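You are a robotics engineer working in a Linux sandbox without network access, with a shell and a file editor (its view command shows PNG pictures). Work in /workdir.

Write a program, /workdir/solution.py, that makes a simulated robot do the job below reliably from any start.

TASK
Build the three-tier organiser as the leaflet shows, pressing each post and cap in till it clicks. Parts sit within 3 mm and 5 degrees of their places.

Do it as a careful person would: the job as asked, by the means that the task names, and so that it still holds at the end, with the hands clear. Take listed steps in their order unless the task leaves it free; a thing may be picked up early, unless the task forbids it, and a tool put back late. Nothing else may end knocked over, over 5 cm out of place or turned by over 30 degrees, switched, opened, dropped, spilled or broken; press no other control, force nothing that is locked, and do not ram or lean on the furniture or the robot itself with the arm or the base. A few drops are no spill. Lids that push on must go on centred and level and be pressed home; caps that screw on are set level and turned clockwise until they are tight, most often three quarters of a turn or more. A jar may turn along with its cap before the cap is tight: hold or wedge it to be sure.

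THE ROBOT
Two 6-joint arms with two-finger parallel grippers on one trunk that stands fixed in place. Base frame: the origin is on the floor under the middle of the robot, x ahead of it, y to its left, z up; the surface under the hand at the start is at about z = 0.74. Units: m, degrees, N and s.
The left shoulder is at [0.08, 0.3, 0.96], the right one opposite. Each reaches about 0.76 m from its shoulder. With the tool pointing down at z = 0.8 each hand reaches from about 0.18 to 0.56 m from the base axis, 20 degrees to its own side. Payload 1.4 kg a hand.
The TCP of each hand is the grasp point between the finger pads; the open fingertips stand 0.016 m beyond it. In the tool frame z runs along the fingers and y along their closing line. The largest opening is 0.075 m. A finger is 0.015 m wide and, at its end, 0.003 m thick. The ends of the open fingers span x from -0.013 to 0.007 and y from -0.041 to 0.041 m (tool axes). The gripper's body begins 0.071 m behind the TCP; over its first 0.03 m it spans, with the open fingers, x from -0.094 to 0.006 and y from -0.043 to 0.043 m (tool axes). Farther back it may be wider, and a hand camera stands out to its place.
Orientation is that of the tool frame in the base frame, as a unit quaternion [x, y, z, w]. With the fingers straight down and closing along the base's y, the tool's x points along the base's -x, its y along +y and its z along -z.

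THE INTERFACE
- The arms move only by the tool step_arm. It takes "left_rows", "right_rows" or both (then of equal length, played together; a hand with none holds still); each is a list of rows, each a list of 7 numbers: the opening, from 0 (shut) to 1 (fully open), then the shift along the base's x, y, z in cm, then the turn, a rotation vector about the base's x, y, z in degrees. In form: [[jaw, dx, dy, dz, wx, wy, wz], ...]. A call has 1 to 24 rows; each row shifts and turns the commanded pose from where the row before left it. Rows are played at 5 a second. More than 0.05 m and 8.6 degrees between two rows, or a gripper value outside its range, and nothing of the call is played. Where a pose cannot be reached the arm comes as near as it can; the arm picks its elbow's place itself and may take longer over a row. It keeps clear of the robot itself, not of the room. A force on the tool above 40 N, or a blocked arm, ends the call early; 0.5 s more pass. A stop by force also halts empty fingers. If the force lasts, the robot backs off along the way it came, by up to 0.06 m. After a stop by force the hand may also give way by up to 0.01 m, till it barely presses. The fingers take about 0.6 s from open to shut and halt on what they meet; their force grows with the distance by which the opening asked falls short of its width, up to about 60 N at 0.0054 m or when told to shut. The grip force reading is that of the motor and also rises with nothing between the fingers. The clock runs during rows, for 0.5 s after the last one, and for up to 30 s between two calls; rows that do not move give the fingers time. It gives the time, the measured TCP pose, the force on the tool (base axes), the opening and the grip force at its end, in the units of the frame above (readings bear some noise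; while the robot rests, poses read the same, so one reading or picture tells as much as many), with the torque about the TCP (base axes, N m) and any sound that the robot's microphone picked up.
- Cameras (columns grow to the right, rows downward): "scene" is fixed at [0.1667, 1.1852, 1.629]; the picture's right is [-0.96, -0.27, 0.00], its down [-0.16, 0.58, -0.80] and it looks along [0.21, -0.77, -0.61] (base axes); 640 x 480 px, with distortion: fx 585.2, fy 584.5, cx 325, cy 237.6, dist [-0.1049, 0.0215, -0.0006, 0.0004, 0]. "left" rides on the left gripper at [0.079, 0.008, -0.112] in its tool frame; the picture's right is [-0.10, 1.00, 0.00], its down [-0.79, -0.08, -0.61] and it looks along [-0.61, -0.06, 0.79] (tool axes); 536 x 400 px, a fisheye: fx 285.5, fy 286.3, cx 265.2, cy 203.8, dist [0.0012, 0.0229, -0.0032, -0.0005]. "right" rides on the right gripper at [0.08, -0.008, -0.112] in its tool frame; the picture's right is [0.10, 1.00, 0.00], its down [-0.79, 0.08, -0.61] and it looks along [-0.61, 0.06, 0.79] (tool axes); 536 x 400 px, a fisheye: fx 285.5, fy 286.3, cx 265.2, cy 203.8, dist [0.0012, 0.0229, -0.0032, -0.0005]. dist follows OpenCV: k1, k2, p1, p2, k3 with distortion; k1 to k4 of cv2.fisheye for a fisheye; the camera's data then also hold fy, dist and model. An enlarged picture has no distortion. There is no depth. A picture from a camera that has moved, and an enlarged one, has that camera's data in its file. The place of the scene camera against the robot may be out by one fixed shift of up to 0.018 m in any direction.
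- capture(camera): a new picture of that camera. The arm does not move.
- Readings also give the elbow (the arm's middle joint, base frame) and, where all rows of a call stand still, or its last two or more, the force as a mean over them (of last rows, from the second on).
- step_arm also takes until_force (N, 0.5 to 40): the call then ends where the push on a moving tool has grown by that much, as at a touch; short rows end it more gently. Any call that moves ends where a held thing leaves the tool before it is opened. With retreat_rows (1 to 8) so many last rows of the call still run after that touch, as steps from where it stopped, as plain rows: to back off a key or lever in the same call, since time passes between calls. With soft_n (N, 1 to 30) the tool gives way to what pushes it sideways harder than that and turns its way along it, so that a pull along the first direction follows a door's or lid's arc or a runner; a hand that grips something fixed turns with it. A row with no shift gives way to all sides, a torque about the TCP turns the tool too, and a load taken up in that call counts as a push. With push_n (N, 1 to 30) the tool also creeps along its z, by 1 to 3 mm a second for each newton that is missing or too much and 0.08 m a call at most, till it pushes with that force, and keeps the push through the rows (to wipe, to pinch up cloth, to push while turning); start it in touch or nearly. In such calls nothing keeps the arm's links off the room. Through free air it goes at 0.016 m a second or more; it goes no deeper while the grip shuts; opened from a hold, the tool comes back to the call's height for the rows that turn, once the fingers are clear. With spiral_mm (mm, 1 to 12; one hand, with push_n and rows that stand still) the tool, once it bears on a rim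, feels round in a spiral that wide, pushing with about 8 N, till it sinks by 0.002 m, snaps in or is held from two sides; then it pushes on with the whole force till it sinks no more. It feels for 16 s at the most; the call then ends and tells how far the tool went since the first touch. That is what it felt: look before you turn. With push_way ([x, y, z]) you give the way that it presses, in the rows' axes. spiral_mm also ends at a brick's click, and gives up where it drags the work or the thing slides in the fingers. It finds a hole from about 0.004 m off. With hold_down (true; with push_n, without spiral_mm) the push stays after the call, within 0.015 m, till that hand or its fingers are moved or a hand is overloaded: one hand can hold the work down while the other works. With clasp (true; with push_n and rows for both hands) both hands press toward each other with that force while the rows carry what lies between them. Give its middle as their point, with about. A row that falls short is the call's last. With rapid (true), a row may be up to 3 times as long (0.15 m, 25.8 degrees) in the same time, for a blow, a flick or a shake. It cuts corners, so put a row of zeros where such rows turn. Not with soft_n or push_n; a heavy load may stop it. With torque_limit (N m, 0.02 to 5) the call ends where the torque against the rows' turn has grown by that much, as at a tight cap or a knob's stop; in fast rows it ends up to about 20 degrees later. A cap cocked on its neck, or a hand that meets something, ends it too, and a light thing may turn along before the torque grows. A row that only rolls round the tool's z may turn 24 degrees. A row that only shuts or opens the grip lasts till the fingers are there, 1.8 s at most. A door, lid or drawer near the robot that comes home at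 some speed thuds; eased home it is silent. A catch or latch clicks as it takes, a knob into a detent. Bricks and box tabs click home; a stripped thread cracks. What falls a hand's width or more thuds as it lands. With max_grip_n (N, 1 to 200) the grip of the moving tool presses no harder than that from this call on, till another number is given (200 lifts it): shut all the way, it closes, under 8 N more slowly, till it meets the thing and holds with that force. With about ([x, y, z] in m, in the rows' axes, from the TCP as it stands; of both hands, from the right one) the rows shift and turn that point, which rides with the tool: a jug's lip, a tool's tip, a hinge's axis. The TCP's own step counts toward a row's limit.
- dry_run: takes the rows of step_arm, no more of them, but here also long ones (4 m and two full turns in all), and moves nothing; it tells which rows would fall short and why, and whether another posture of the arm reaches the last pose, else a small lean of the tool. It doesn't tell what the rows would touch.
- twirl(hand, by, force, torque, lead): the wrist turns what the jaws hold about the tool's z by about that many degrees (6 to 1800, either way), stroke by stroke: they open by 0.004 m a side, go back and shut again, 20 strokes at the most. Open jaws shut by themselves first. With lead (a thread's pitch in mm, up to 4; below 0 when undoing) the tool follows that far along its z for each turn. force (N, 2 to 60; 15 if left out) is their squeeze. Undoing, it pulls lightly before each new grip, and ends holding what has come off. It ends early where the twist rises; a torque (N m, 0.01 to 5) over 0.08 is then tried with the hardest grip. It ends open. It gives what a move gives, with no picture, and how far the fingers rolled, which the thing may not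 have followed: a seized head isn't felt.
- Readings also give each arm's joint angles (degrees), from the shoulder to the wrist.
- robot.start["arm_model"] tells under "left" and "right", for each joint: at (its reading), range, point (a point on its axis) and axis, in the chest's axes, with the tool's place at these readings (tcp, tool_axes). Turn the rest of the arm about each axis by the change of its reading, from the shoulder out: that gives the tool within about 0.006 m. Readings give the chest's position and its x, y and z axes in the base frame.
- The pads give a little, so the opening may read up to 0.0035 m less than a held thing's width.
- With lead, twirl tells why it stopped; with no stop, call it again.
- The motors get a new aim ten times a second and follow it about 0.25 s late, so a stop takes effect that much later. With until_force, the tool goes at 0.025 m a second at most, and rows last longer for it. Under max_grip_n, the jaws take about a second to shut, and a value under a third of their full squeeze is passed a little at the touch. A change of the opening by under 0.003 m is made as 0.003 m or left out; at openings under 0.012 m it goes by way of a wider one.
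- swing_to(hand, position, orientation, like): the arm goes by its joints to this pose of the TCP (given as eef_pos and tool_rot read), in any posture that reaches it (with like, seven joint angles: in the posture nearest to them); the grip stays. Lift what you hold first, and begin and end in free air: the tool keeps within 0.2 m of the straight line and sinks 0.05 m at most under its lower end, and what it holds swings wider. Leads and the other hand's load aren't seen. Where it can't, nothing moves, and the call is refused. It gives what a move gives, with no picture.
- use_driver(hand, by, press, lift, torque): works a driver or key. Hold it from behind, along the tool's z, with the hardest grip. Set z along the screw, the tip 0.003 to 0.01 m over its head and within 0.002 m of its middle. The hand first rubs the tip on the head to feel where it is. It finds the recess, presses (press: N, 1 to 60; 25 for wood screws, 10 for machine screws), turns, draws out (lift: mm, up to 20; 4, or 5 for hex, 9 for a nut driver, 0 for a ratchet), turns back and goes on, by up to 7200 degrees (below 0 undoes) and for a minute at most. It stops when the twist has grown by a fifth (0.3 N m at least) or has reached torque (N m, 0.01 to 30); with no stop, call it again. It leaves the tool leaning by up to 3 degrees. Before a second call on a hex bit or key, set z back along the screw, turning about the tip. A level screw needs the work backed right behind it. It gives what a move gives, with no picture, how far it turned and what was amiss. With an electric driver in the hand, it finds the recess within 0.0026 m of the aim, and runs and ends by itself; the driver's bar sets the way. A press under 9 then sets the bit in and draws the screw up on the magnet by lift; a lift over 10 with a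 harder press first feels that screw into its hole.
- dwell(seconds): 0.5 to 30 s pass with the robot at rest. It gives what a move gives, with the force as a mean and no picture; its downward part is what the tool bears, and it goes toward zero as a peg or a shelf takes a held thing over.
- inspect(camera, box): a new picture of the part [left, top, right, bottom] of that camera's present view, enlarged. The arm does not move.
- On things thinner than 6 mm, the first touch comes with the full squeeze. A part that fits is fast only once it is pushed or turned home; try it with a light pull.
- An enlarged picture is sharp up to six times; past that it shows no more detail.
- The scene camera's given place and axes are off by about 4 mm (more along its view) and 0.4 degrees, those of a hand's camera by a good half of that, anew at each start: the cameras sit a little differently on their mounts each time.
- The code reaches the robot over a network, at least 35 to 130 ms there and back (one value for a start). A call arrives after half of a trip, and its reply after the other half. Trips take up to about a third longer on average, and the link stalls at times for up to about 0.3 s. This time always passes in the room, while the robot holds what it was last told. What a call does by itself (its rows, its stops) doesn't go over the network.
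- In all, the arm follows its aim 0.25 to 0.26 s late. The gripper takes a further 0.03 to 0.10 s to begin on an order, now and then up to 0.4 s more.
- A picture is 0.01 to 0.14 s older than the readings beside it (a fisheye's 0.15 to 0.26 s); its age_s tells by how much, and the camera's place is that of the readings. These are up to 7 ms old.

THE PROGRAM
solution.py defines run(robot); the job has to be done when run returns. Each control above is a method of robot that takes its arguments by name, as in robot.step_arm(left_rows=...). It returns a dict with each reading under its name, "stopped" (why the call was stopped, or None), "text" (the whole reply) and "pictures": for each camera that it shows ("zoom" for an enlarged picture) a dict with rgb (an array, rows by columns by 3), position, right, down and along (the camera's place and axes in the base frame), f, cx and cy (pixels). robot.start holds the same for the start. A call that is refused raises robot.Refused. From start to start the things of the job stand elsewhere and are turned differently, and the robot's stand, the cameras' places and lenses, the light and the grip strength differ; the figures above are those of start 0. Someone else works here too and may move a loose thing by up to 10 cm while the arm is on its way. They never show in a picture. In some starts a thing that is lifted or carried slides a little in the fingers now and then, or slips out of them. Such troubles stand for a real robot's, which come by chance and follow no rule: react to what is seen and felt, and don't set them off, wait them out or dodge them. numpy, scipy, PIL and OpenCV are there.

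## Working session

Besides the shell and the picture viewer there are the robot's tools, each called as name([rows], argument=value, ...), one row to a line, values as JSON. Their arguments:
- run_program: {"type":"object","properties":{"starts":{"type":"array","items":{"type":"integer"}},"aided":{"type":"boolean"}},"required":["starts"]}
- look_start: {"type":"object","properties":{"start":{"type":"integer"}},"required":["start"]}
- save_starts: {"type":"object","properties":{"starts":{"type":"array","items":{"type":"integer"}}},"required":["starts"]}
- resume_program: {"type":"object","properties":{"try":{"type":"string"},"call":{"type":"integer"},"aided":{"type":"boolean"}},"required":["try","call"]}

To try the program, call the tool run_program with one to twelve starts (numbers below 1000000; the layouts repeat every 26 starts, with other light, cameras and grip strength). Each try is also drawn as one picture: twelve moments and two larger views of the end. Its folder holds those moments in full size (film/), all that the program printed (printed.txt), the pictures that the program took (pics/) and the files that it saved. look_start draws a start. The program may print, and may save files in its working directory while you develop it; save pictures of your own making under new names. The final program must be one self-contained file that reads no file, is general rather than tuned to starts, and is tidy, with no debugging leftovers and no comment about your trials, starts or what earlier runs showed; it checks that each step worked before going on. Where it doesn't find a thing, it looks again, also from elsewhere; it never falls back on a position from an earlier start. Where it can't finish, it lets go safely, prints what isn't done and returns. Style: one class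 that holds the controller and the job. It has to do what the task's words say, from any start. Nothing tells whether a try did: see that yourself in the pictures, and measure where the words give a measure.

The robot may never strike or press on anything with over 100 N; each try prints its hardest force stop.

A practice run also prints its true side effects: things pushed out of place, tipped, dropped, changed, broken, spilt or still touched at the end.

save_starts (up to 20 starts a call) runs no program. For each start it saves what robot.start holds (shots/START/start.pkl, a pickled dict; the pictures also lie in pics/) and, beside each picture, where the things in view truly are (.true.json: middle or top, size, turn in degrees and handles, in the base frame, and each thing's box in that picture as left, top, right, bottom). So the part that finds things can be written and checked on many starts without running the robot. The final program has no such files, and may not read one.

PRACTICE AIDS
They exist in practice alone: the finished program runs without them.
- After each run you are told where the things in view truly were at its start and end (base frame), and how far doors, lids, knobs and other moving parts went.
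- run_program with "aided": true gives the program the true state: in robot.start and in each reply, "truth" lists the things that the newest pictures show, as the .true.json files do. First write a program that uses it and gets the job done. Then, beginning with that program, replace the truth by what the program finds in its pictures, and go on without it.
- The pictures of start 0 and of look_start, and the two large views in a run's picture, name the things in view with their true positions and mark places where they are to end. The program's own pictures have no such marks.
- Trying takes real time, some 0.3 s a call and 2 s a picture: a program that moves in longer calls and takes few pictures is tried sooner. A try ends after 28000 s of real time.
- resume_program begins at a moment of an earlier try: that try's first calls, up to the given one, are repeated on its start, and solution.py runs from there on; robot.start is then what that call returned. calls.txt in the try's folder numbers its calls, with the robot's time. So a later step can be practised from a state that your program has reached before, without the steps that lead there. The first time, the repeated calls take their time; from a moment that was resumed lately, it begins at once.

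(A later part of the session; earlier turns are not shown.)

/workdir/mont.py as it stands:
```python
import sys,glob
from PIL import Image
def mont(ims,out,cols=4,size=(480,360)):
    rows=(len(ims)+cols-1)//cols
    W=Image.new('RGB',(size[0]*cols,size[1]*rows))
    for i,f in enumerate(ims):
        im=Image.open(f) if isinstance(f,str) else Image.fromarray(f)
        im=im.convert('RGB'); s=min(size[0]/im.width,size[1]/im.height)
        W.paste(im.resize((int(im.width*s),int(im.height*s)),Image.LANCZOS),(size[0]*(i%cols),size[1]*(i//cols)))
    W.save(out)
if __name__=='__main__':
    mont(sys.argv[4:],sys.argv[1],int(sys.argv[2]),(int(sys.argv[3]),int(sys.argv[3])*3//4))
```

View /workdir/runs/039_start5028/film.png

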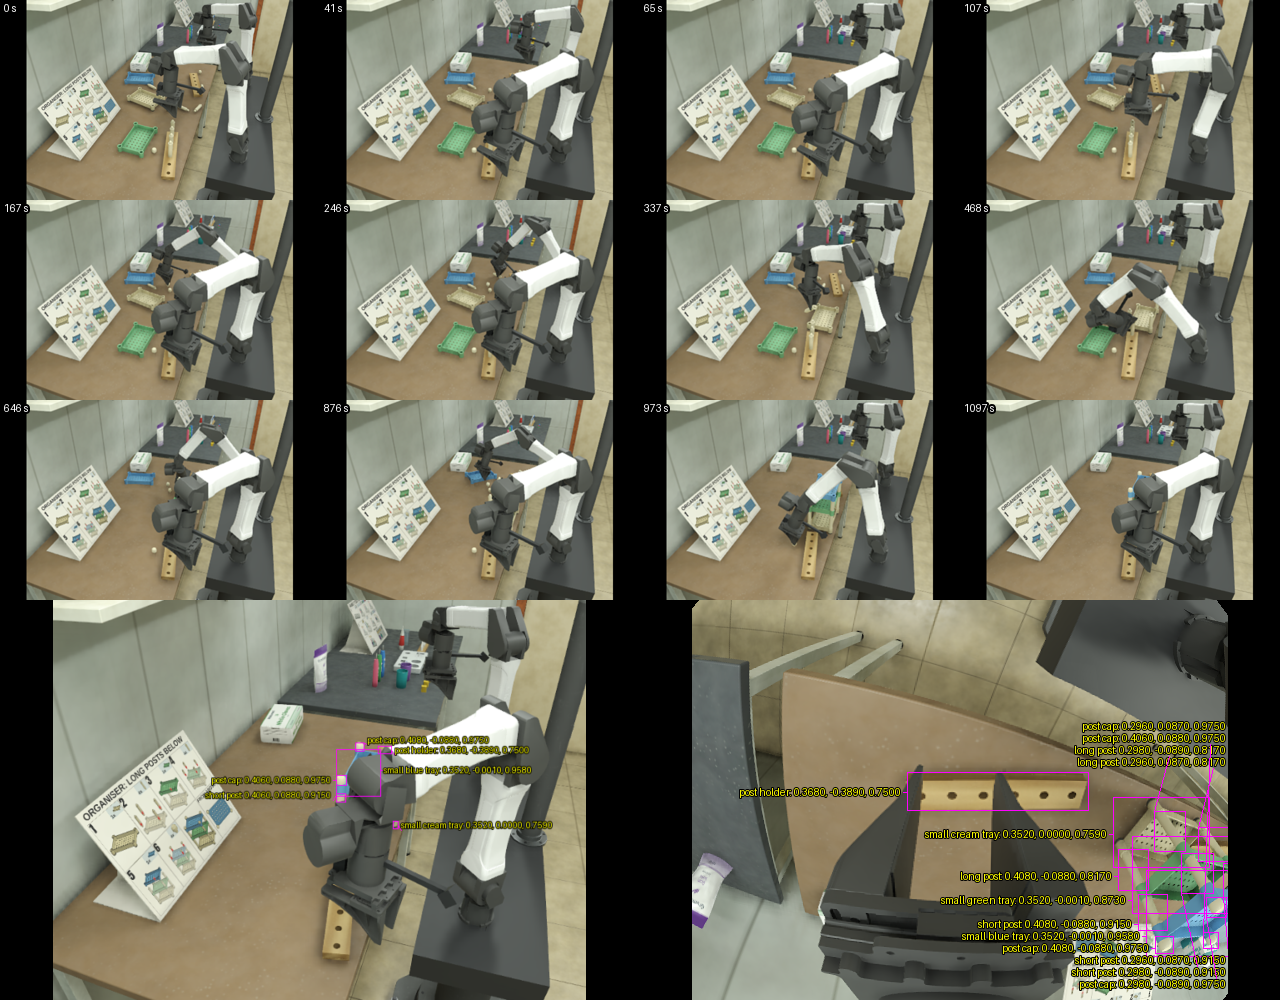

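View /workdir/runs/039_start5026/film.png

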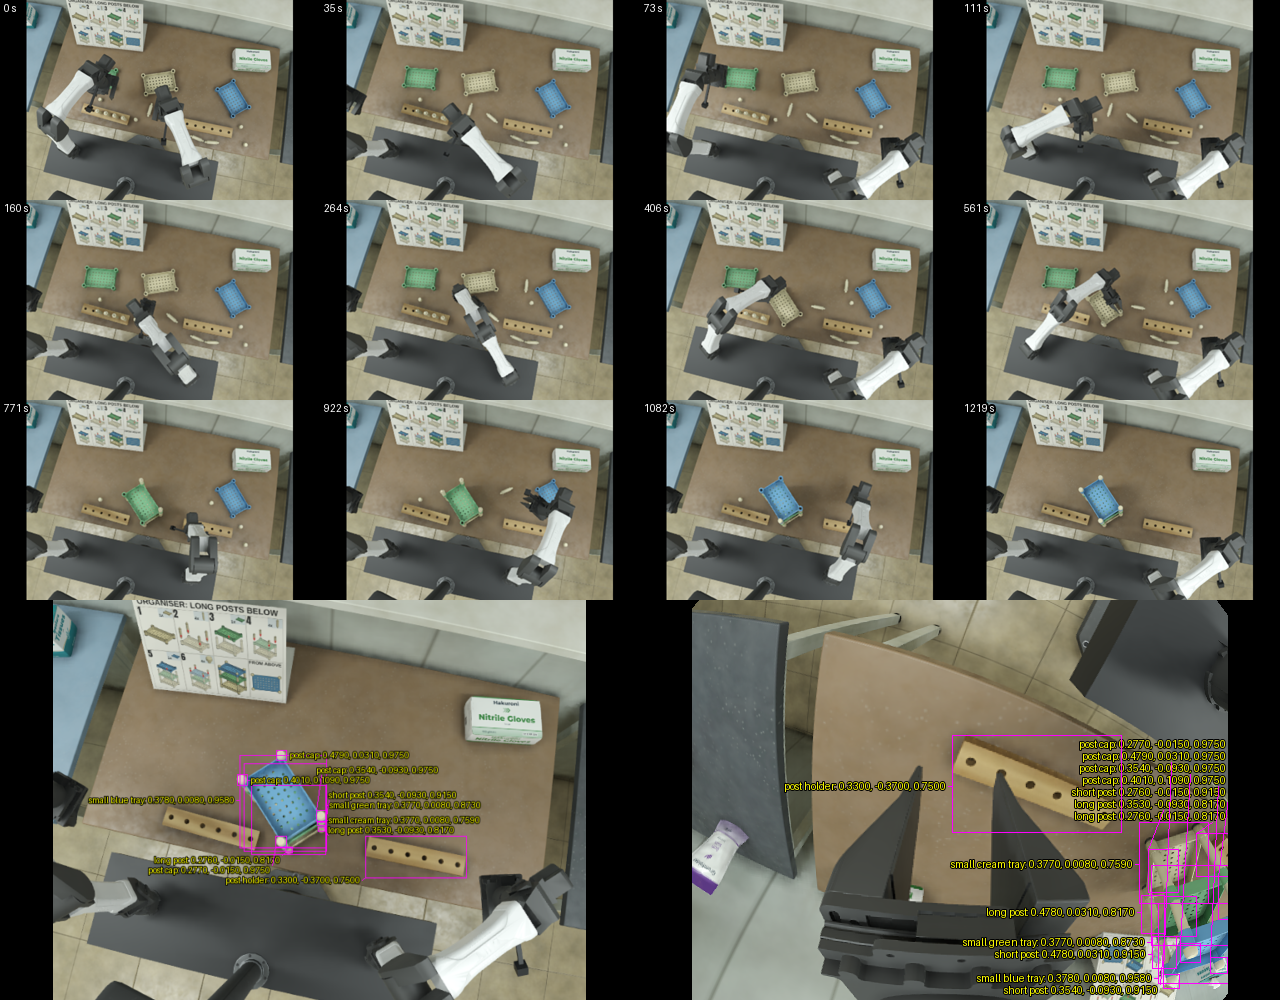

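run_program(starts=[5038,5039,5040,5042,5020,5022,5024,5027,5029,5031,5041,5043], aided=false)

```text
start 5038: the program ran to its end; ended at 1034 s after 669 calls; force stops 0; side effects: none; picture: runs/040_start5038/film.png
truly, at the start (base frame, m): small cream tray middle [0.654, 0.057, 0.759], turned 19.0 degrees; small green tray middle [0.631, 0.337, 0.755], turned -16.0 degrees; small blue tray middle [0.743, -0.253, 0.755], turned 2.0 degrees; long post middle [0.464, 0.281, 0.8], turned -90.0 degrees; long post middle [0.464, 0.233, 0.8], turned -90.0 degrees; long post middle [0.464, 0.185, 0.8], turned -90.0 degrees; long post middle [0.463, 0.137, 0.8], turned -90.0 degrees; short post middle [0.391, -0.248, 0.749], turned -109.0 degrees; short post middle [0.626, -0.108, 0.75], turned -65.0 degrees; short post middle [0.432, -0.325, 0.75], turned 93.0 degrees; short post middle [0.388, -0.405, 0.75], turned -135.0 degrees; post cap middle [0.484, 0.475, 0.753], turned 39.0 degrees; post cap middle [0.396, 0.283, 0.753], turned -178.0 degrees; post cap middle [0.402, -0.31, 0.753], turned 107.0 degrees; post cap middle [0.562, -0.492, 0.753], turned -57.0 degrees; post holder middle [0.464, 0.257, 0.75], turned -90.0 degrees
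truly, at the end (base frame, m): small cream tray middle [0.45, -0.012, 0.759], turned -89.0 degrees; small green tray middle [0.45, -0.012, 0.873], turned -88.0 degrees; small blue tray middle [0.45, -0.012, 0.958], turned 92.0 degrees; long post middle [0.392, 0.075, 0.817], turned 55.0 degrees; long post middle [0.502, 0.078, 0.817], turned 57.0 degrees; long post middle [0.397, -0.101, 0.817], turned 30.0 degrees; long post middle [0.507, -0.098, 0.817], turned -90.0 degrees; short post middle [0.397, -0.101, 0.915], turned 121.0 degrees; short post middle [0.507, -0.098, 0.915], turned 151.0 degrees; short post middle [0.392, 0.075, 0.915], turned 117.0 degrees; short post middle [0.502, 0.078, 0.915], turned -173.0 degrees; post cap middle [0.392, 0.074, 0.975], turned -15.0 degrees; post cap middle [0.502, 0.077, 0.975], turned 167.0 degrees; post cap middle [0.398, -0.102, 0.975], turned 136.0 degrees; post cap middle [0.508, -0.098, 0.975], turned -20.0 degrees; post holder middle [0.48, -0.27, 0.75], turned -90.0 degrees
The organiser is built; all posts and caps clicked.

start 5039: the program ran to its end; ended at 1205 s after 766 calls; force stops 0; side effects: none; picture: runs/040_start5039/film.png
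truly, at the start (base frame, m): small cream tray middle [0.699, 0.043, 0.759], turned 54.0 degrees; small green tray middle [0.692, 0.301, 0.755], turned -126.0 degrees; small blue tray middle [0.694, -0.293, 0.755], turned -103.0 degrees; long post middle [0.451, 0.24, 0.8], turned -101.0 degrees; long post middle [0.442, 0.193, 0.8], turned -101.0 degrees; long post middle [0.432, 0.146, 0.8], turned -101.0 degrees; long post middle [0.423, 0.099, 0.8], turned -101.0 degrees; short post middle [0.502, 0.041, 0.75], turned -8.0 degrees; short post middle [0.506, -0.119, 0.75], turned 179.0 degrees; short post middle [0.539, -0.055, 0.75], turned -125.0 degrees; short post middle [0.499, -0.523, 0.75], turned -123.0 degrees; post cap middle [0.54, 0.33, 0.753], turned -8.0 degrees; post cap middle [0.463, 0.449, 0.753], turned 0.0 degrees; post cap middle [0.414, -0.499, 0.753], turned -124.0 degrees; post cap middle [0.391, -0.443, 0.753], turned -134.0 degrees; post holder middle [0.446, 0.216, 0.75], turned -101.0 degrees
truly, at the end (base frame, m): small cream tray middle [0.463, -0.04, 0.759], turned 90.0 degrees; small green tray middle [0.463, -0.04, 0.873], turned -90.0 degrees; small blue tray middle [0.463, -0.041, 0.958], turned -90.0 degrees; long post middle [0.407, 0.047, 0.817], turned 42.0 degrees; long post middle [0.517, 0.048, 0.817], turned 54.0 degrees; long post middle [0.518, -0.128, 0.817], turned -164.0 degrees; long post middle [0.408, -0.129, 0.817], turned -137.0 degrees; short post middle [0.518, 0.048, 0.915], turned -100.0 degrees; short post middle [0.408, -0.128, 0.915], turned -180.0 degrees; short post middle [0.408, 0.048, 0.915], turned -129.0 degrees; short post middle [0.518, -0.128, 0.915], turned 125.0 degrees; post cap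 middle [0.518, 0.048, 0.975], turned -37.0 degrees; post cap middle [0.408, 0.047, 0.975], turned -54.0 degrees; post cap middle [0.519, -0.128, 0.975], turned -79.0 degrees; post cap middle [0.409, -0.129, 0.975], turned -80.0 degrees; post holder middle [0.48, -0.32, 0.75], turned -90.0 degrees
The organiser is built; all posts and caps clicked.

start 5040: the program ran to its end; ended at 999 s after 646 calls; force stops 0; side effects: none; picture: runs/040_start5040/film.png
truly, at the start (base frame, m): small cream tray middle [0.486, -0.151, 0.759], turned 13.0 degrees; small green tray middle [0.576, 0.194, 0.755], turned -111.0 degrees; small blue tray middle [0.582, -0.492, 0.755], turned -54.0 degrees; long post middle [0.407, 0.19, 0.8], turned -83.0 degrees; long post middle [0.413, 0.142, 0.8], turned -83.0 degrees; long post middle [0.418, 0.095, 0.8], turned -83.0 degrees; long post middle [0.424, 0.047, 0.8], turned -83.0 degrees; short post middle [0.477, -0.296, 0.75], turned -123.0 degrees; short post middle [0.33, -0.482, 0.75], turned -74.0 degrees; short post middle [0.37, -0.627, 0.75], turned -20.0 degrees; short post middle [0.303, -0.404, 0.75], turned 22.0 degrees; post cap middle [0.46, 0.341, 0.753], turned -89.0 degrees; post cap middle [0.537, 0.019, 0.753], turned -81.0 degrees; post cap middle [0.65, -0.285, 0.753], turned 72.0 degrees; post cap middle [0.312, -0.533, 0.753], turned -160.0 degrees; post holder middle [0.38, -0.42, 0.75], turned -90.0 degrees
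truly, at the end (base frame, m): small cream tray middle [0.403, -0.078, 0.759], turned 89.0 degrees; small green tray middle [0.403, -0.078, 0.873], turned -91.0 degrees; small blue tray middle [0.403, -0.078, 0.958], turned -91.0 degrees; long post middle [0.35, 0.011, 0.817], turned 68.0 degrees; long post middle [0.46, 0.009, 0.817], turned -74.0 degrees; long post middle [0.347, -0.165, 0.817], turned 51.0 degrees; long post middle [0.457, -0.167, 0.817], turned 43.0 degrees; short post middle [0.46, 0.009, 0.915], turned -95.0 degrees; short post middle [0.456, -0.167, 0.915], turned -92.0 degrees; short post middle [0.346, -0.165, 0.915], turned -83.0 degrees; short post middle [0.35, 0.011, 0.915], turned 170.0 degrees; post cap middle [0.46, 0.008, 0.975], turned -117.0 degrees; post cap middle [0.35, 0.011, 0.975], turned -64.0 degrees; post cap middle [0.346, -0.165, 0.975], turned 99.0 degrees; post cap middle [0.456, -0.168, 0.975], turned -108.0 degrees; post holder middle [0.38, -0.42, 0.75], turned -90.0 degrees
The organiser is built; all posts and caps clicked.

start 5042: the program ran to its end; ended at 1022 s after 697 calls; force stops 0; side effects: none; picture: runs/040_start5042/film.png
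truly, at the start (base frame, m): small cream tray middle [0.523, -0.008, 0.759], turned -25.0 degrees; small green tray middle [0.641, 0.264, 0.755], turned 142.0 degrees; small blue tray middle [0.783, -0.251, 0.755], turned -9.0 degrees; long post middle [0.454, 0.355, 0.8], turned -94.0 degrees; long post middle [0.45, 0.307, 0.8], turned -94.0 degrees; long post middle [0.447, 0.259, 0.8], turned -94.0 degrees; long post middle [0.443, 0.211, 0.8], turned -94.0 degrees; short post middle [0.366, -0.262, 0.75], turned -101.0 degrees; short post middle [0.522, -0.216, 0.75], turned -109.0 degrees; short post middle [0.39, -0.549, 0.75], turned -105.0 degrees; short post middle [0.523, -0.504, 0.75], turned 168.0 degrees; post cap middle [0.367, 0.082, 0.753], turned -54.0 degrees; post cap middle [0.663, 0.44, 0.753], turned 147.0 degrees; post cap middle [0.387, -0.179, 0.753], turned 144.0 degrees; post cap middle [0.574, -0.302, 0.753], turned 30.0 degrees; post holder middle [0.452, 0.331, 0.75], turned -94.0 degrees
truly, at the end (base frame, m): small cream tray middle [0.422, 0.003, 0.759], turned 91.0 degrees; small green tray middle [0.422, 0.003, 0.873], turned 91.0 degrees; small blue tray middle [0.423, 0.002, 0.958], turned 91.0 degrees; long post middle [0.369, -0.086, 0.817], turned 14.0 degrees; long post middle [0.479, -0.084, 0.817], turned -121.0 degrees; long post middle [0.475, 0.092, 0.817], turned -120.0 degrees; long post middle [0.365, 0.09, 0.817], turned -110.0 degrees; short post middle [0.479, -0.084, 0.915], turned -97.0 degrees; short post middle [0.366, 0.09, 0.915], turned -107.0 degrees; short post middle [0.369, -0.086, 0.915], turned 135.0 degrees; short post middle [0.476, 0.092, 0.915], turned -125.0 degrees; post cap middle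 [0.367, 0.089, 0.975], turned -53.0 degrees; post cap middle [0.477, 0.091, 0.975], turned 122.0 degrees; post cap middle [0.479, -0.085, 0.975], turned 173.0 degrees; post cap middle [0.369, -0.087, 0.975], turned 68.0 degrees; post holder middle [0.43, -0.32, 0.75], turned -90.0 degrees
The organiser is built; all posts and caps clicked.

start 5020: the program ran to its end; ended at 1026 s after 674 calls; force stops 0; side effects: none; picture: runs/040_start5020/film.png
truly, at the start (base frame, m): small cream tray middle [0.536, 0.083, 0.759], turned 8.0 degrees; small green tray middle [0.581, 0.305, 0.755], turned -172.0 degrees; small blue tray middle [0.565, -0.24, 0.755], turned -85.0 degrees; long post middle [0.414, 0.368, 0.8], turned -92.0 degrees; long post middle [0.413, 0.32, 0.8], turned -92.0 degrees; long post middle [0.411, 0.272, 0.8], turned -92.0 degrees; long post middle [0.409, 0.224, 0.8], turned -92.0 degrees; short post middle [0.38, -0.044, 0.75], turned -66.0 degrees; short post middle [0.475, -0.439, 0.75], turned 8.0 degrees; short post middle [0.355, -0.35, 0.75], turned -66.0 degrees; short post middle [0.689, 0.021, 0.75], turned -121.0 degrees; post cap middle [0.342, 0.388, 0.753], turned 15.0 degrees; post cap middle [0.56, 0.435, 0.753], turned 134.0 degrees; post cap middle [0.652, -0.063, 0.753], turned -169.0 degrees; post cap middle [0.35, -0.14, 0.753], turned -31.0 degrees; post holder middle [0.43, -0.27, 0.75], turned -90.0 degrees
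truly, at the end (base frame, m): small cream tray middle [0.411, 0.017, 0.759], turned -90.0 degrees; small green tray middle [0.411, 0.018, 0.873], turned 90.0 degrees; small blue tray middle [0.412, 0.018, 0.958], turned -90.0 degrees; long post middle [0.356, -0.071, 0.817], turned 15.0 degrees; long post middle [0.466, -0.07, 0.817], turned -110.0 degrees; long post middle [0.465, 0.106, 0.817], turned -129.0 degrees; long post middle [0.355, 0.105, 0.817], turned -119.0 degrees; short post middle [0.357, -0.071, 0.915], turned 100.0 degrees; short post middle [0.467, -0.07, 0.915], turned 136.0 degrees; short post middle [0.356, 0.105, 0.915], turned -53.0 degrees; short post middle [0.466, 0.106, 0.915], turned 58.0 degrees; post cap middle [0.356, 0.105, 0.975], turned -30.0 degrees; post cap middle [0.466, 0.106, 0.975], turned 88.0 degrees; post cap middle [0.358, -0.071, 0.975], turned 173.0 degrees; post cap middle [0.468, -0.07, 0.975], turned 140.0 degrees; post holder middle [0.412, 0.345, 0.75], turned -93.0 degrees
The organiser is built; all posts and caps clicked.

start 5022: the program ran to its end; ended at 1114 s after 704 calls; force stops 0; side effects: none; picture: runs/040_start5022/film.png
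truly, at the start (base frame, m): small cream tray middle [0.468, -0.133, 0.759], turned -86.0 degrees; small green tray middle [0.602, 0.223, 0.755], turned 78.0 degrees; small blue tray middle [0.58, -0.354, 0.755], turned -19.0 degrees; long post middle [0.38, 0.241, 0.8], turned -83.0 degrees; long post middle [0.386, 0.193, 0.8], turned -83.0 degrees; long post middle [0.392, 0.146, 0.8], turned -83.0 degrees; long post middle [0.398, 0.098, 0.8], turned -83.0 degrees; short post middle [0.323, -0.582, 0.75], turned 69.0 degrees; short post middle [0.457, -0.61, 0.75], turned 54.0 degrees; short post middle [0.635, -0.146, 0.75], turned -165.0 degrees; short post middle [0.434, -0.347, 0.75], turned 82.0 degrees; post cap middle [0.471, 0.321, 0.753], turned 98.0 degrees; post cap middle [0.589, -0.023, 0.753], turned 58.0 degrees; post cap middle [0.312, -0.356, 0.753], turned -105.0 degrees; post cap middle [0.31, -0.509, 0.753], turned -47.0 degrees; post holder middle [0.38, -0.42, 0.75], turned -90.0 degrees
truly, at the end (base frame, m): small cream tray middle [0.396, -0.046, 0.759], turned -90.0 degrees; small green tray middle [0.396, -0.046, 0.873], turned 89.0 degrees; small blue tray middle [0.396, -0.047, 0.958], turned 89.0 degrees; long post middle [0.342, 0.042, 0.817], turned 77.0 degrees; long post middle [0.452, 0.041, 0.817], turned -83.0 degrees; long post middle [0.34, -0.134, 0.817], turned 51.0 degrees; long post middle [0.45, -0.135, 0.817], turned 43.0 degrees; short post middle [0.342, 0.042, 0.915], turned -70.0 degrees; short post middle [0.34, -0.134, 0.915], turned 135.0 degrees; short post middle [0.452, 0.041, 0.915], turned -60.0 degrees; short post middle [0.45, -0.135, 0.915], turned 138.0 degrees; post cap middle [0.342, 0.042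, 0.975], turned 57.0 degrees; post cap middle [0.452, 0.04, 0.975], turned 58.0 degrees; post cap middle [0.45, -0.136, 0.975], turned -16.0 degrees; post cap middle [0.34, -0.134, 0.975], turned 23.0 degrees; post holder middle [0.38, -0.42, 0.75], turned -90.0 degrees
The organiser is built; all posts and caps clicked.

start 5024: the program ran to its end; ended at 1025 s after 690 calls; force stops 0; side effects: none; picture: runs/040_start5024/film.png
truly, at the start (base frame, m): small cream tray middle [0.681, 0.01, 0.759], turned 161.0 degrees; small green tray middle [0.572, 0.272, 0.755], turned 88.0 degrees; small blue tray middle [0.585, -0.43, 0.755], turned -94.0 degrees; long post middle [0.353, 0.253, 0.8], turned -85.0 degrees; long post middle [0.357, 0.205, 0.8], turned -85.0 degrees; long post middle [0.361, 0.157, 0.8], turned -85.0 degrees; long post middle [0.365, 0.109, 0.8], turned -85.0 degrees; short post middle [0.42, -0.152, 0.75], turned -5.0 degrees; short post middle [0.372, -0.539, 0.75], turned 89.0 degrees; short post middle [0.541, -0.159, 0.75], turned -11.0 degrees; short post middle [0.49, 0.003, 0.75], turned 127.0 degrees; post cap middle [0.479, 0.413, 0.753], turned 3.0 degrees; post cap middle [0.451, 0.274, 0.753], turned -143.0 degrees; post cap middle [0.501, -0.286, 0.753], turned 58.0 degrees; post cap middle [0.398, 0.009, 0.753], turned 139.0 degrees; post holder middle [0.355, 0.229, 0.75], turned -85.0 degrees
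truly, at the end (base frame, m): small cream tray middle [0.407, -0.032, 0.759], turned 89.0 degrees; small green tray middle [0.407, -0.033, 0.873], turned 89.0 degrees; small blue tray middle [0.407, -0.033, 0.958], turned -91.0 degrees; long post middle [0.353, 0.057, 0.817], turned 67.0 degrees; long post middle [0.35, -0.119, 0.817], turned -94.0 degrees; long post middle [0.46, -0.121, 0.817], turned -125.0 degrees; short post middle [0.46, -0.122, 0.915], turned 90.0 degrees; short post middle [0.353, 0.056, 0.915], turned -154.0 degrees; short post middle [0.35, -0.12, 0.915], turned 89.0 degrees; post cap middle [0.464, 0.054, 0.975], turned -43.0 degrees; post cap middle [0.46, -0.122, 0.975], turned 176.0 degrees; post cap middle [0.351, -0.12, 0.975], turned 84.0 degrees; post cap middle [0.354, 0.056, 0.975], turned 161.0 degrees; post holder middle [0.38, -0.32, 0.75], turned -90.0 degrees; post holder middle [0.354, 0.227, 0.75], turned -85.0 degrees
The organiser is built; all posts and caps clicked.

start 5027: the program ran to its end; ended at 1078 s after 686 calls; force stops 0; side effects: none; picture: runs/040_start5027/film.png
truly, at the start (base frame, m): small cream tray middle [0.572, -0.047, 0.759], turned 111.0 degrees; small green tray middle [0.59, 0.2, 0.755], turned -88.0 degrees; small blue tray middle [0.679, -0.309, 0.755], turned 90.0 degrees; long post middle [0.412, 0.218, 0.8], turned -86.0 degrees; long post middle [0.416, 0.17, 0.8], turned -86.0 degrees; long post middle [0.419, 0.122, 0.8], turned -86.0 degrees; long post middle [0.423, 0.074, 0.8], turned -86.0 degrees; short post middle [0.381, -0.021, 0.75], turned 63.0 degrees; short post middle [0.396, -0.575, 0.75], turned -32.0 degrees; short post middle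 [0.571, -0.281, 0.75], turned 78.0 degrees; short post middle [0.545, -0.44, 0.75], turned 172.0 degrees; post cap middle [0.6, 0.361, 0.753], turned -67.0 degrees; post cap middle [0.491, 0.206, 0.753], turned 100.0 degrees; post cap middle [0.56, -0.201, 0.753], turned 3.0 degrees; post cap middle [0.36, -0.317, 0.753], turned 24.0 degrees; post holder middle [0.43, -0.32, 0.75], turned -90.0 degrees
truly, at the end (base frame, m): small cream tray middle [0.427, -0.058, 0.759], turned -91.0 degrees; small green tray middle [0.427, -0.057, 0.873], turned -90.0 degrees; small blue tray middle [0.428, -0.057, 0.958], turned 90.0 degrees; long post middle [0.372, 0.031, 0.817], turned 67.0 degrees; long post middle [0.482, 0.03, 0.817], turned -85.0 degrees; long post middle [0.371, -0.145, 0.817], turned -85.0 degrees; short post middle [0.481, -0.146, 0.915], turned 171.0 degrees; short post middle [0.371, -0.145, 0.915], turned -72.0 degrees; short post middle [0.373, 0.031, 0.915], turned 153.0 degrees; short post middle [0.483, 0.03, 0.915], turned -116.0 degrees; post cap middle [0.373, 0.031, 0.975], turned -112.0 degrees; post cap middle [0.483, 0.03, 0.975], turned 81.0 degrees; post cap middle [0.372, -0.145, 0.975], turned 14.0 degrees; post cap middle [0.482, -0.146, 0.975], turned -12.0 degrees; post holder middle [0.43, -0.32, 0.75], turned -90.0 degrees; post holder middle [0.412, 0.194, 0.75], turned -86.0 degrees
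The organiser is built; all posts and caps clicked.

start 5029: the program ran to its end; ended at 1005 s after 678 calls; force stops 0; side effects: none; picture: runs/040_start5029/film.png
truly, at the start (base frame, m): small cream tray middle [0.569, -0.094, 0.759], turned -120.0 degrees; small green tray middle [0.517, 0.22, 0.755], turned 120.0 degrees; small blue tray middle [0.529, -0.32, 0.755], turned -177.0 degrees; long post middle [0.321, 0.221, 0.8], turned -94.0 degrees; long post middle [0.318, 0.173, 0.8], turned -94.0 degrees; long post middle [0.315, 0.125, 0.8], turned -94.0 degrees; long post middle [0.312, 0.078, 0.8], turned -94.0 degrees; short post middle [0.294, -0.125, 0.75], turned -39.0 degrees; short post middle [0.365, -0.037, 0.75], turned -11.0 degrees; short post middle [0.327, 0.01, 0.75], turned 12.0 degrees; short post middle [0.437, -0.58, 0.75], turned -166.0 degrees; post cap middle [0.246, 0.274, 0.753], turned -88.0 degrees; post cap middle [0.312, 0.453, 0.753], turned 50.0 degrees; post cap middle [0.457, -0.493, 0.753], turned -108.0 degrees; post cap middle [0.316, -0.556, 0.753], turned 21.0 degrees; post holder middle [0.33, -0.37, 0.75], turned -90.0 degrees
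truly, at the end (base frame, m): small cream tray middle [0.374, -0.031, 0.759], turned -134.0 degrees; small green tray middle [0.374, -0.031, 0.873], turned 46.0 degrees; small blue tray middle [0.374, -0.031, 0.958], turned -134.0 degrees; long post middle [0.396, 0.071, 0.817], turned 77.0 degrees; long post middle [0.274, -0.056, 0.817], turned -111.0 degrees; long post middle [0.475, -0.006, 0.817], turned 70.0 degrees; long post middle [0.353, -0.132, 0.817], turned -82.0 degrees; short post middle [0.396, 0.07, 0.915], turned 28.0 degrees; short post middle [0.475, -0.006, 0.915], turned -95.0 degrees; short post middle [0.352, -0.133, 0.915], turned -116.0 degrees; short post middle [0.273, -0.056, 0.915], turned -126.0 degrees; post cap middle [0.475, -0.006, 0.975], turned -124.0 degrees; post cap middle [0.396, 0.07, 0.975], turned -22.0 degrees; post cap middle [0.353, -0.133, 0.975], turned -52.0 degrees; post cap middle [0.274, -0.056, 0.975], turned 113.0 degrees; post holder middle [0.33, -0.37, 0.75], turned -90.0 degrees
The organiser is built; all posts and caps clicked.

start 5031: the program ran to its end; ended at 890 s after 611 calls; force stops 0; side effects: none; picture: runs/040_start5031/film.png
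truly, at the start (base frame, m): small cream tray middle [0.502, -0.032, 0.759], turned -106.0 degrees; small green tray middle [0.535, 0.256, 0.755], turned -144.0 degrees; small blue tray middle [0.565, -0.406, 0.755], turned 155.0 degrees; long post middle [0.338, 0.205, 0.8], turned -89.0 degrees; long post middle [0.339, 0.157, 0.8], turned -89.0 degrees; long post middle [0.34, 0.109, 0.8], turned -89.0 degrees; long post middle [0.341, 0.061, 0.8], turned -89.0 degrees; short post middle [0.339, -0.03, 0.75], turned -34.0 degrees; short post middle [0.528, -0.199, 0.75], turned 49.0 degrees; short post middle [0.336, -0.595, 0.75], turned -10.0 degrees; short post middle [0.343, -0.179, 0.75], turned -16.0 degrees; post cap middle [0.412, 0.495, 0.753], turned 29.0 degrees; post cap middle [0.353, 0.371, 0.753], turned -73.0 degrees; post cap middle [0.669, -0.15, 0.753], turned -91.0 degrees; post cap middle [0.431, -0.634, 0.753], turned 45.0 degrees; post holder middle [0.338, 0.181, 0.75], turned -89.0 degrees
truly, at the end (base frame, m): small cream tray middle [0.424, -0.033, 0.759], turned -120.0 degrees; small green tray middle [0.424, -0.032, 0.873], turned -120.0 degrees; small blue tray middle [0.425, -0.032, 0.958], turned -120.0 degrees; long post middle [0.421, 0.071, 0.817], turned -91.0 degrees; long post middle [0.332, -0.081, 0.817], turned -101.0 degrees; long post middle [0.426, -0.136, 0.817], turned 55.0 degrees; long post middle [0.516, 0.015, 0.817], turned -109.0 degrees; short post middle [0.421, 0.071, 0.915], turned 176.0 degrees; short post middle [0.427, -0.136, 0.915], turned 84.0 degrees; short post middle [0.332, -0.08, 0.915], turned 141.0 degrees; short post middle [0.516, 0.015, 0.915], turned -148.0 degrees; post cap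 middle [0.422, 0.072, 0.975], turned -29.0 degrees; post cap middle [0.333, -0.08, 0.975], turned -148.0 degrees; post cap middle [0.517, 0.016, 0.975], turned -75.0 degrees; post cap middle [0.428, -0.136, 0.975], turned 104.0 degrees; post holder middle [0.38, -0.37, 0.75], turned -90.0 degrees
The organiser is built; all posts and caps clicked.

start 5041: the program ran to its end; ended at 825 s after 572 calls; force stops 0; side effects: none; picture: runs/040_start5041/film.png
truly, at the start (base frame, m): small cream tray middle [0.371, 0.044, 0.759], turned 9.0 degrees; small green tray middle [0.535, 0.28, 0.755], turned -141.0 degrees; small blue tray middle [0.59, -0.279, 0.755], turned 88.0 degrees; long post middle [0.33, 0.354, 0.8], turned -90.0 degrees; long post middle [0.33, 0.306, 0.8], turned -90.0 degrees; long post middle [0.33, 0.258, 0.8], turned -90.0 degrees; long post middle [0.33, 0.21, 0.8], turned -90.0 degrees; short post middle [0.407, -0.467, 0.75], turned -23.0 degrees; short post middle [0.26, -0.221, 0.75], turned 83.0 degrees; short post middle [0.52, -0.056, 0.75], turned 87.0 degrees; short post middle [0.487, -0.168, 0.75], turned -90.0 degrees; post cap middle [0.264, 0.207, 0.753], turned -179.0 degrees; post cap middle [0.444, 0.453, 0.753], turned -22.0 degrees; post cap middle [0.559, -0.143, 0.753], turned 37.0 degrees; post cap middle [0.413, -0.137, 0.753], turned -16.0 degrees; post holder middle [0.33, 0.33, 0.75], turned -90.0 degrees
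truly, at the end (base frame, m): small cream tray middle [0.34, 0.015, 0.759], turned -76.0 degrees; small green tray middle [0.34, 0.014, 0.873], turned 104.0 degrees; small blue tray middle [0.34, 0.014, 0.958], turned 104.0 degrees; long post middle [0.265, 0.087, 0.817], turned -138.0 degrees; long post middle [0.372, 0.114, 0.817], turned -112.0 degrees; long post middle [0.308, -0.084, 0.817], turned -111.0 degrees; long post middle [0.415, -0.057, 0.817], turned -83.0 degrees; short post middle [0.308, -0.084, 0.915], turned -58.0 degrees; short post middle [0.265, 0.086, 0.915], turned -29.0 degrees; short post middle [0.415, -0.057, 0.915], turned -67.0 degrees; short post middle [0.372, 0.113, 0.915], turned -60.0 degrees; post cap middle [0.265, 0.086, 0.975], turned 177.0 degrees; post cap middle [0.371, 0.113, 0.975], turned -71.0 degrees; post cap middle [0.414, -0.058, 0.975], turned 51.0 degrees; post cap middle [0.308, -0.085, 0.975], turned -2.0 degrees; post holder middle [0.33, 0.33, 0.75], turned -90.0 degrees
The organiser is built; all posts and caps clicked.

start 5043: the program ran to its end; ended at 1207 s after 794 calls; force stops 0; side effects: none; picture: runs/040_start5043/film.png
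truly, at the start (base frame, m): small cream tray middle [0.601, -0.097, 0.759], turned 86.0 degrees; small green tray middle [0.593, 0.157, 0.755], turned 178.0 degrees; small blue tray middle [0.608, -0.499, 0.755], turned -73.0 degrees; long post middle [0.413, 0.261, 0.8], turned -81.0 degrees; long post middle [0.421, 0.213, 0.8], turned -81.0 degrees; long post middle [0.428, 0.166, 0.8], turned -81.0 degrees; long post middle [0.436, 0.119, 0.8], turned -81.0 degrees; short post middle [0.434, -0.096, 0.75], turned 18.0 degrees; short post middle [0.357, -0.009, 0.75], turned 102.0 degrees; short post middle [0.415, -0.548, 0.75], turned 60.0 degrees; short post middle [0.33, -0.221, 0.75], turned 122.0 degrees; post cap middle [0.33, 0.33, 0.753], turned 149.0 degrees; post cap middle [0.482, 0.029, 0.753], turned -178.0 degrees; post cap middle [0.527, -0.164, 0.753], turned 143.0 degrees; post cap middle [0.477, -0.222, 0.753], turned -27.0 degrees; post holder middle [0.393, -0.347, 0.75], turned -91.0 degrees
truly, at the end (base frame, m): small cream tray middle [0.389, -0.031, 0.759], turned 90.0 degrees; small green tray middle [0.388, -0.03, 0.873], turned 90.0 degrees; small blue tray middle [0.388, -0.03, 0.958], turned 90.0 degrees; long post middle [0.333, 0.057, 0.817], turned 72.0 degrees; long post middle [0.443, 0.058, 0.817], turned 72.0 degrees; long post middle [0.334, -0.119, 0.817], turned -108.0 degrees; long post middle [0.444, -0.118, 0.817], turned -72.0 degrees; short post middle [0.443, -0.118, 0.915], turned -126.0 degrees; short post middle [0.333, -0.118, 0.915], turned -18.0 degrees; short post middle [0.333, 0.058, 0.915], turned -54.0 degrees; short post middle [0.443, 0.058, 0.915], turned -27.0 degrees; post cap middle [0.332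, 0.058, 0.975], turned 95.0 degrees; post cap middle [0.333, -0.118, 0.975], turned -179.0 degrees; post cap middle [0.442, 0.058, 0.975], turned 22.0 degrees; post cap middle [0.443, -0.118, 0.975], turned 133.0 degrees; post holder middle [0.393, -0.347, 0.75], turned -91.0 degrees
The organiser is built; all posts and caps clicked.
```

```bash
cd /workdir; cmp solution.py old/final_039.py && cmp solution.py runs/040_start5043/solution.py && echo "solution.py is the tried file"; L=""; for d in runs/039_start5019 runs/039_start5032 runs/040_start5024 runs/040_start5027; do L="$L $d/film/$(ls $d/film | tail -1)"; for f in $(ls $d/pics | grep -E "_(left|right).png" | sort -n | tail -7 | sed -n '1p;7p'); do L="$L $d/pics/$f"; done; done; python3 mont.py x/v1.png 3 500 $L
```

```text
solution.py is the tried file
```

View /workdir/x/v1.png

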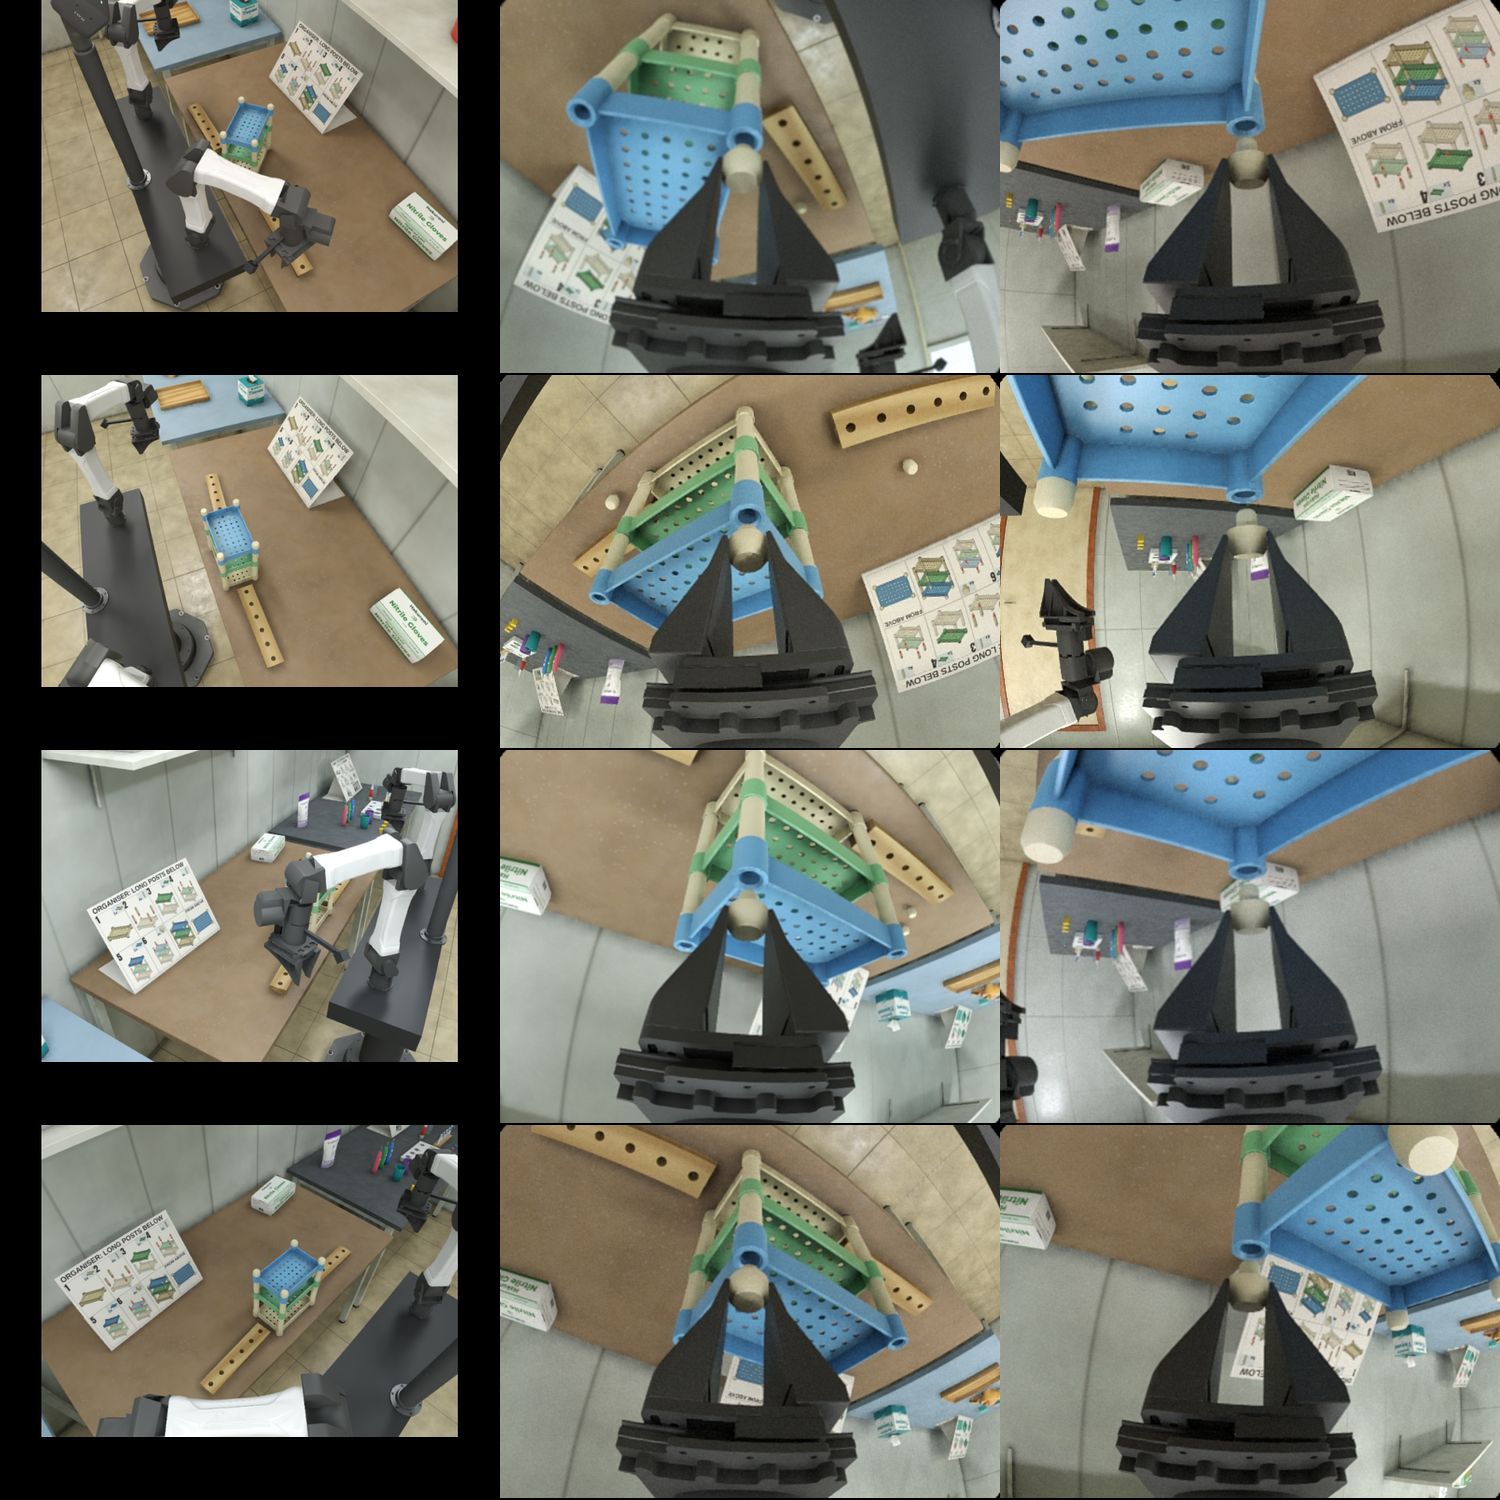

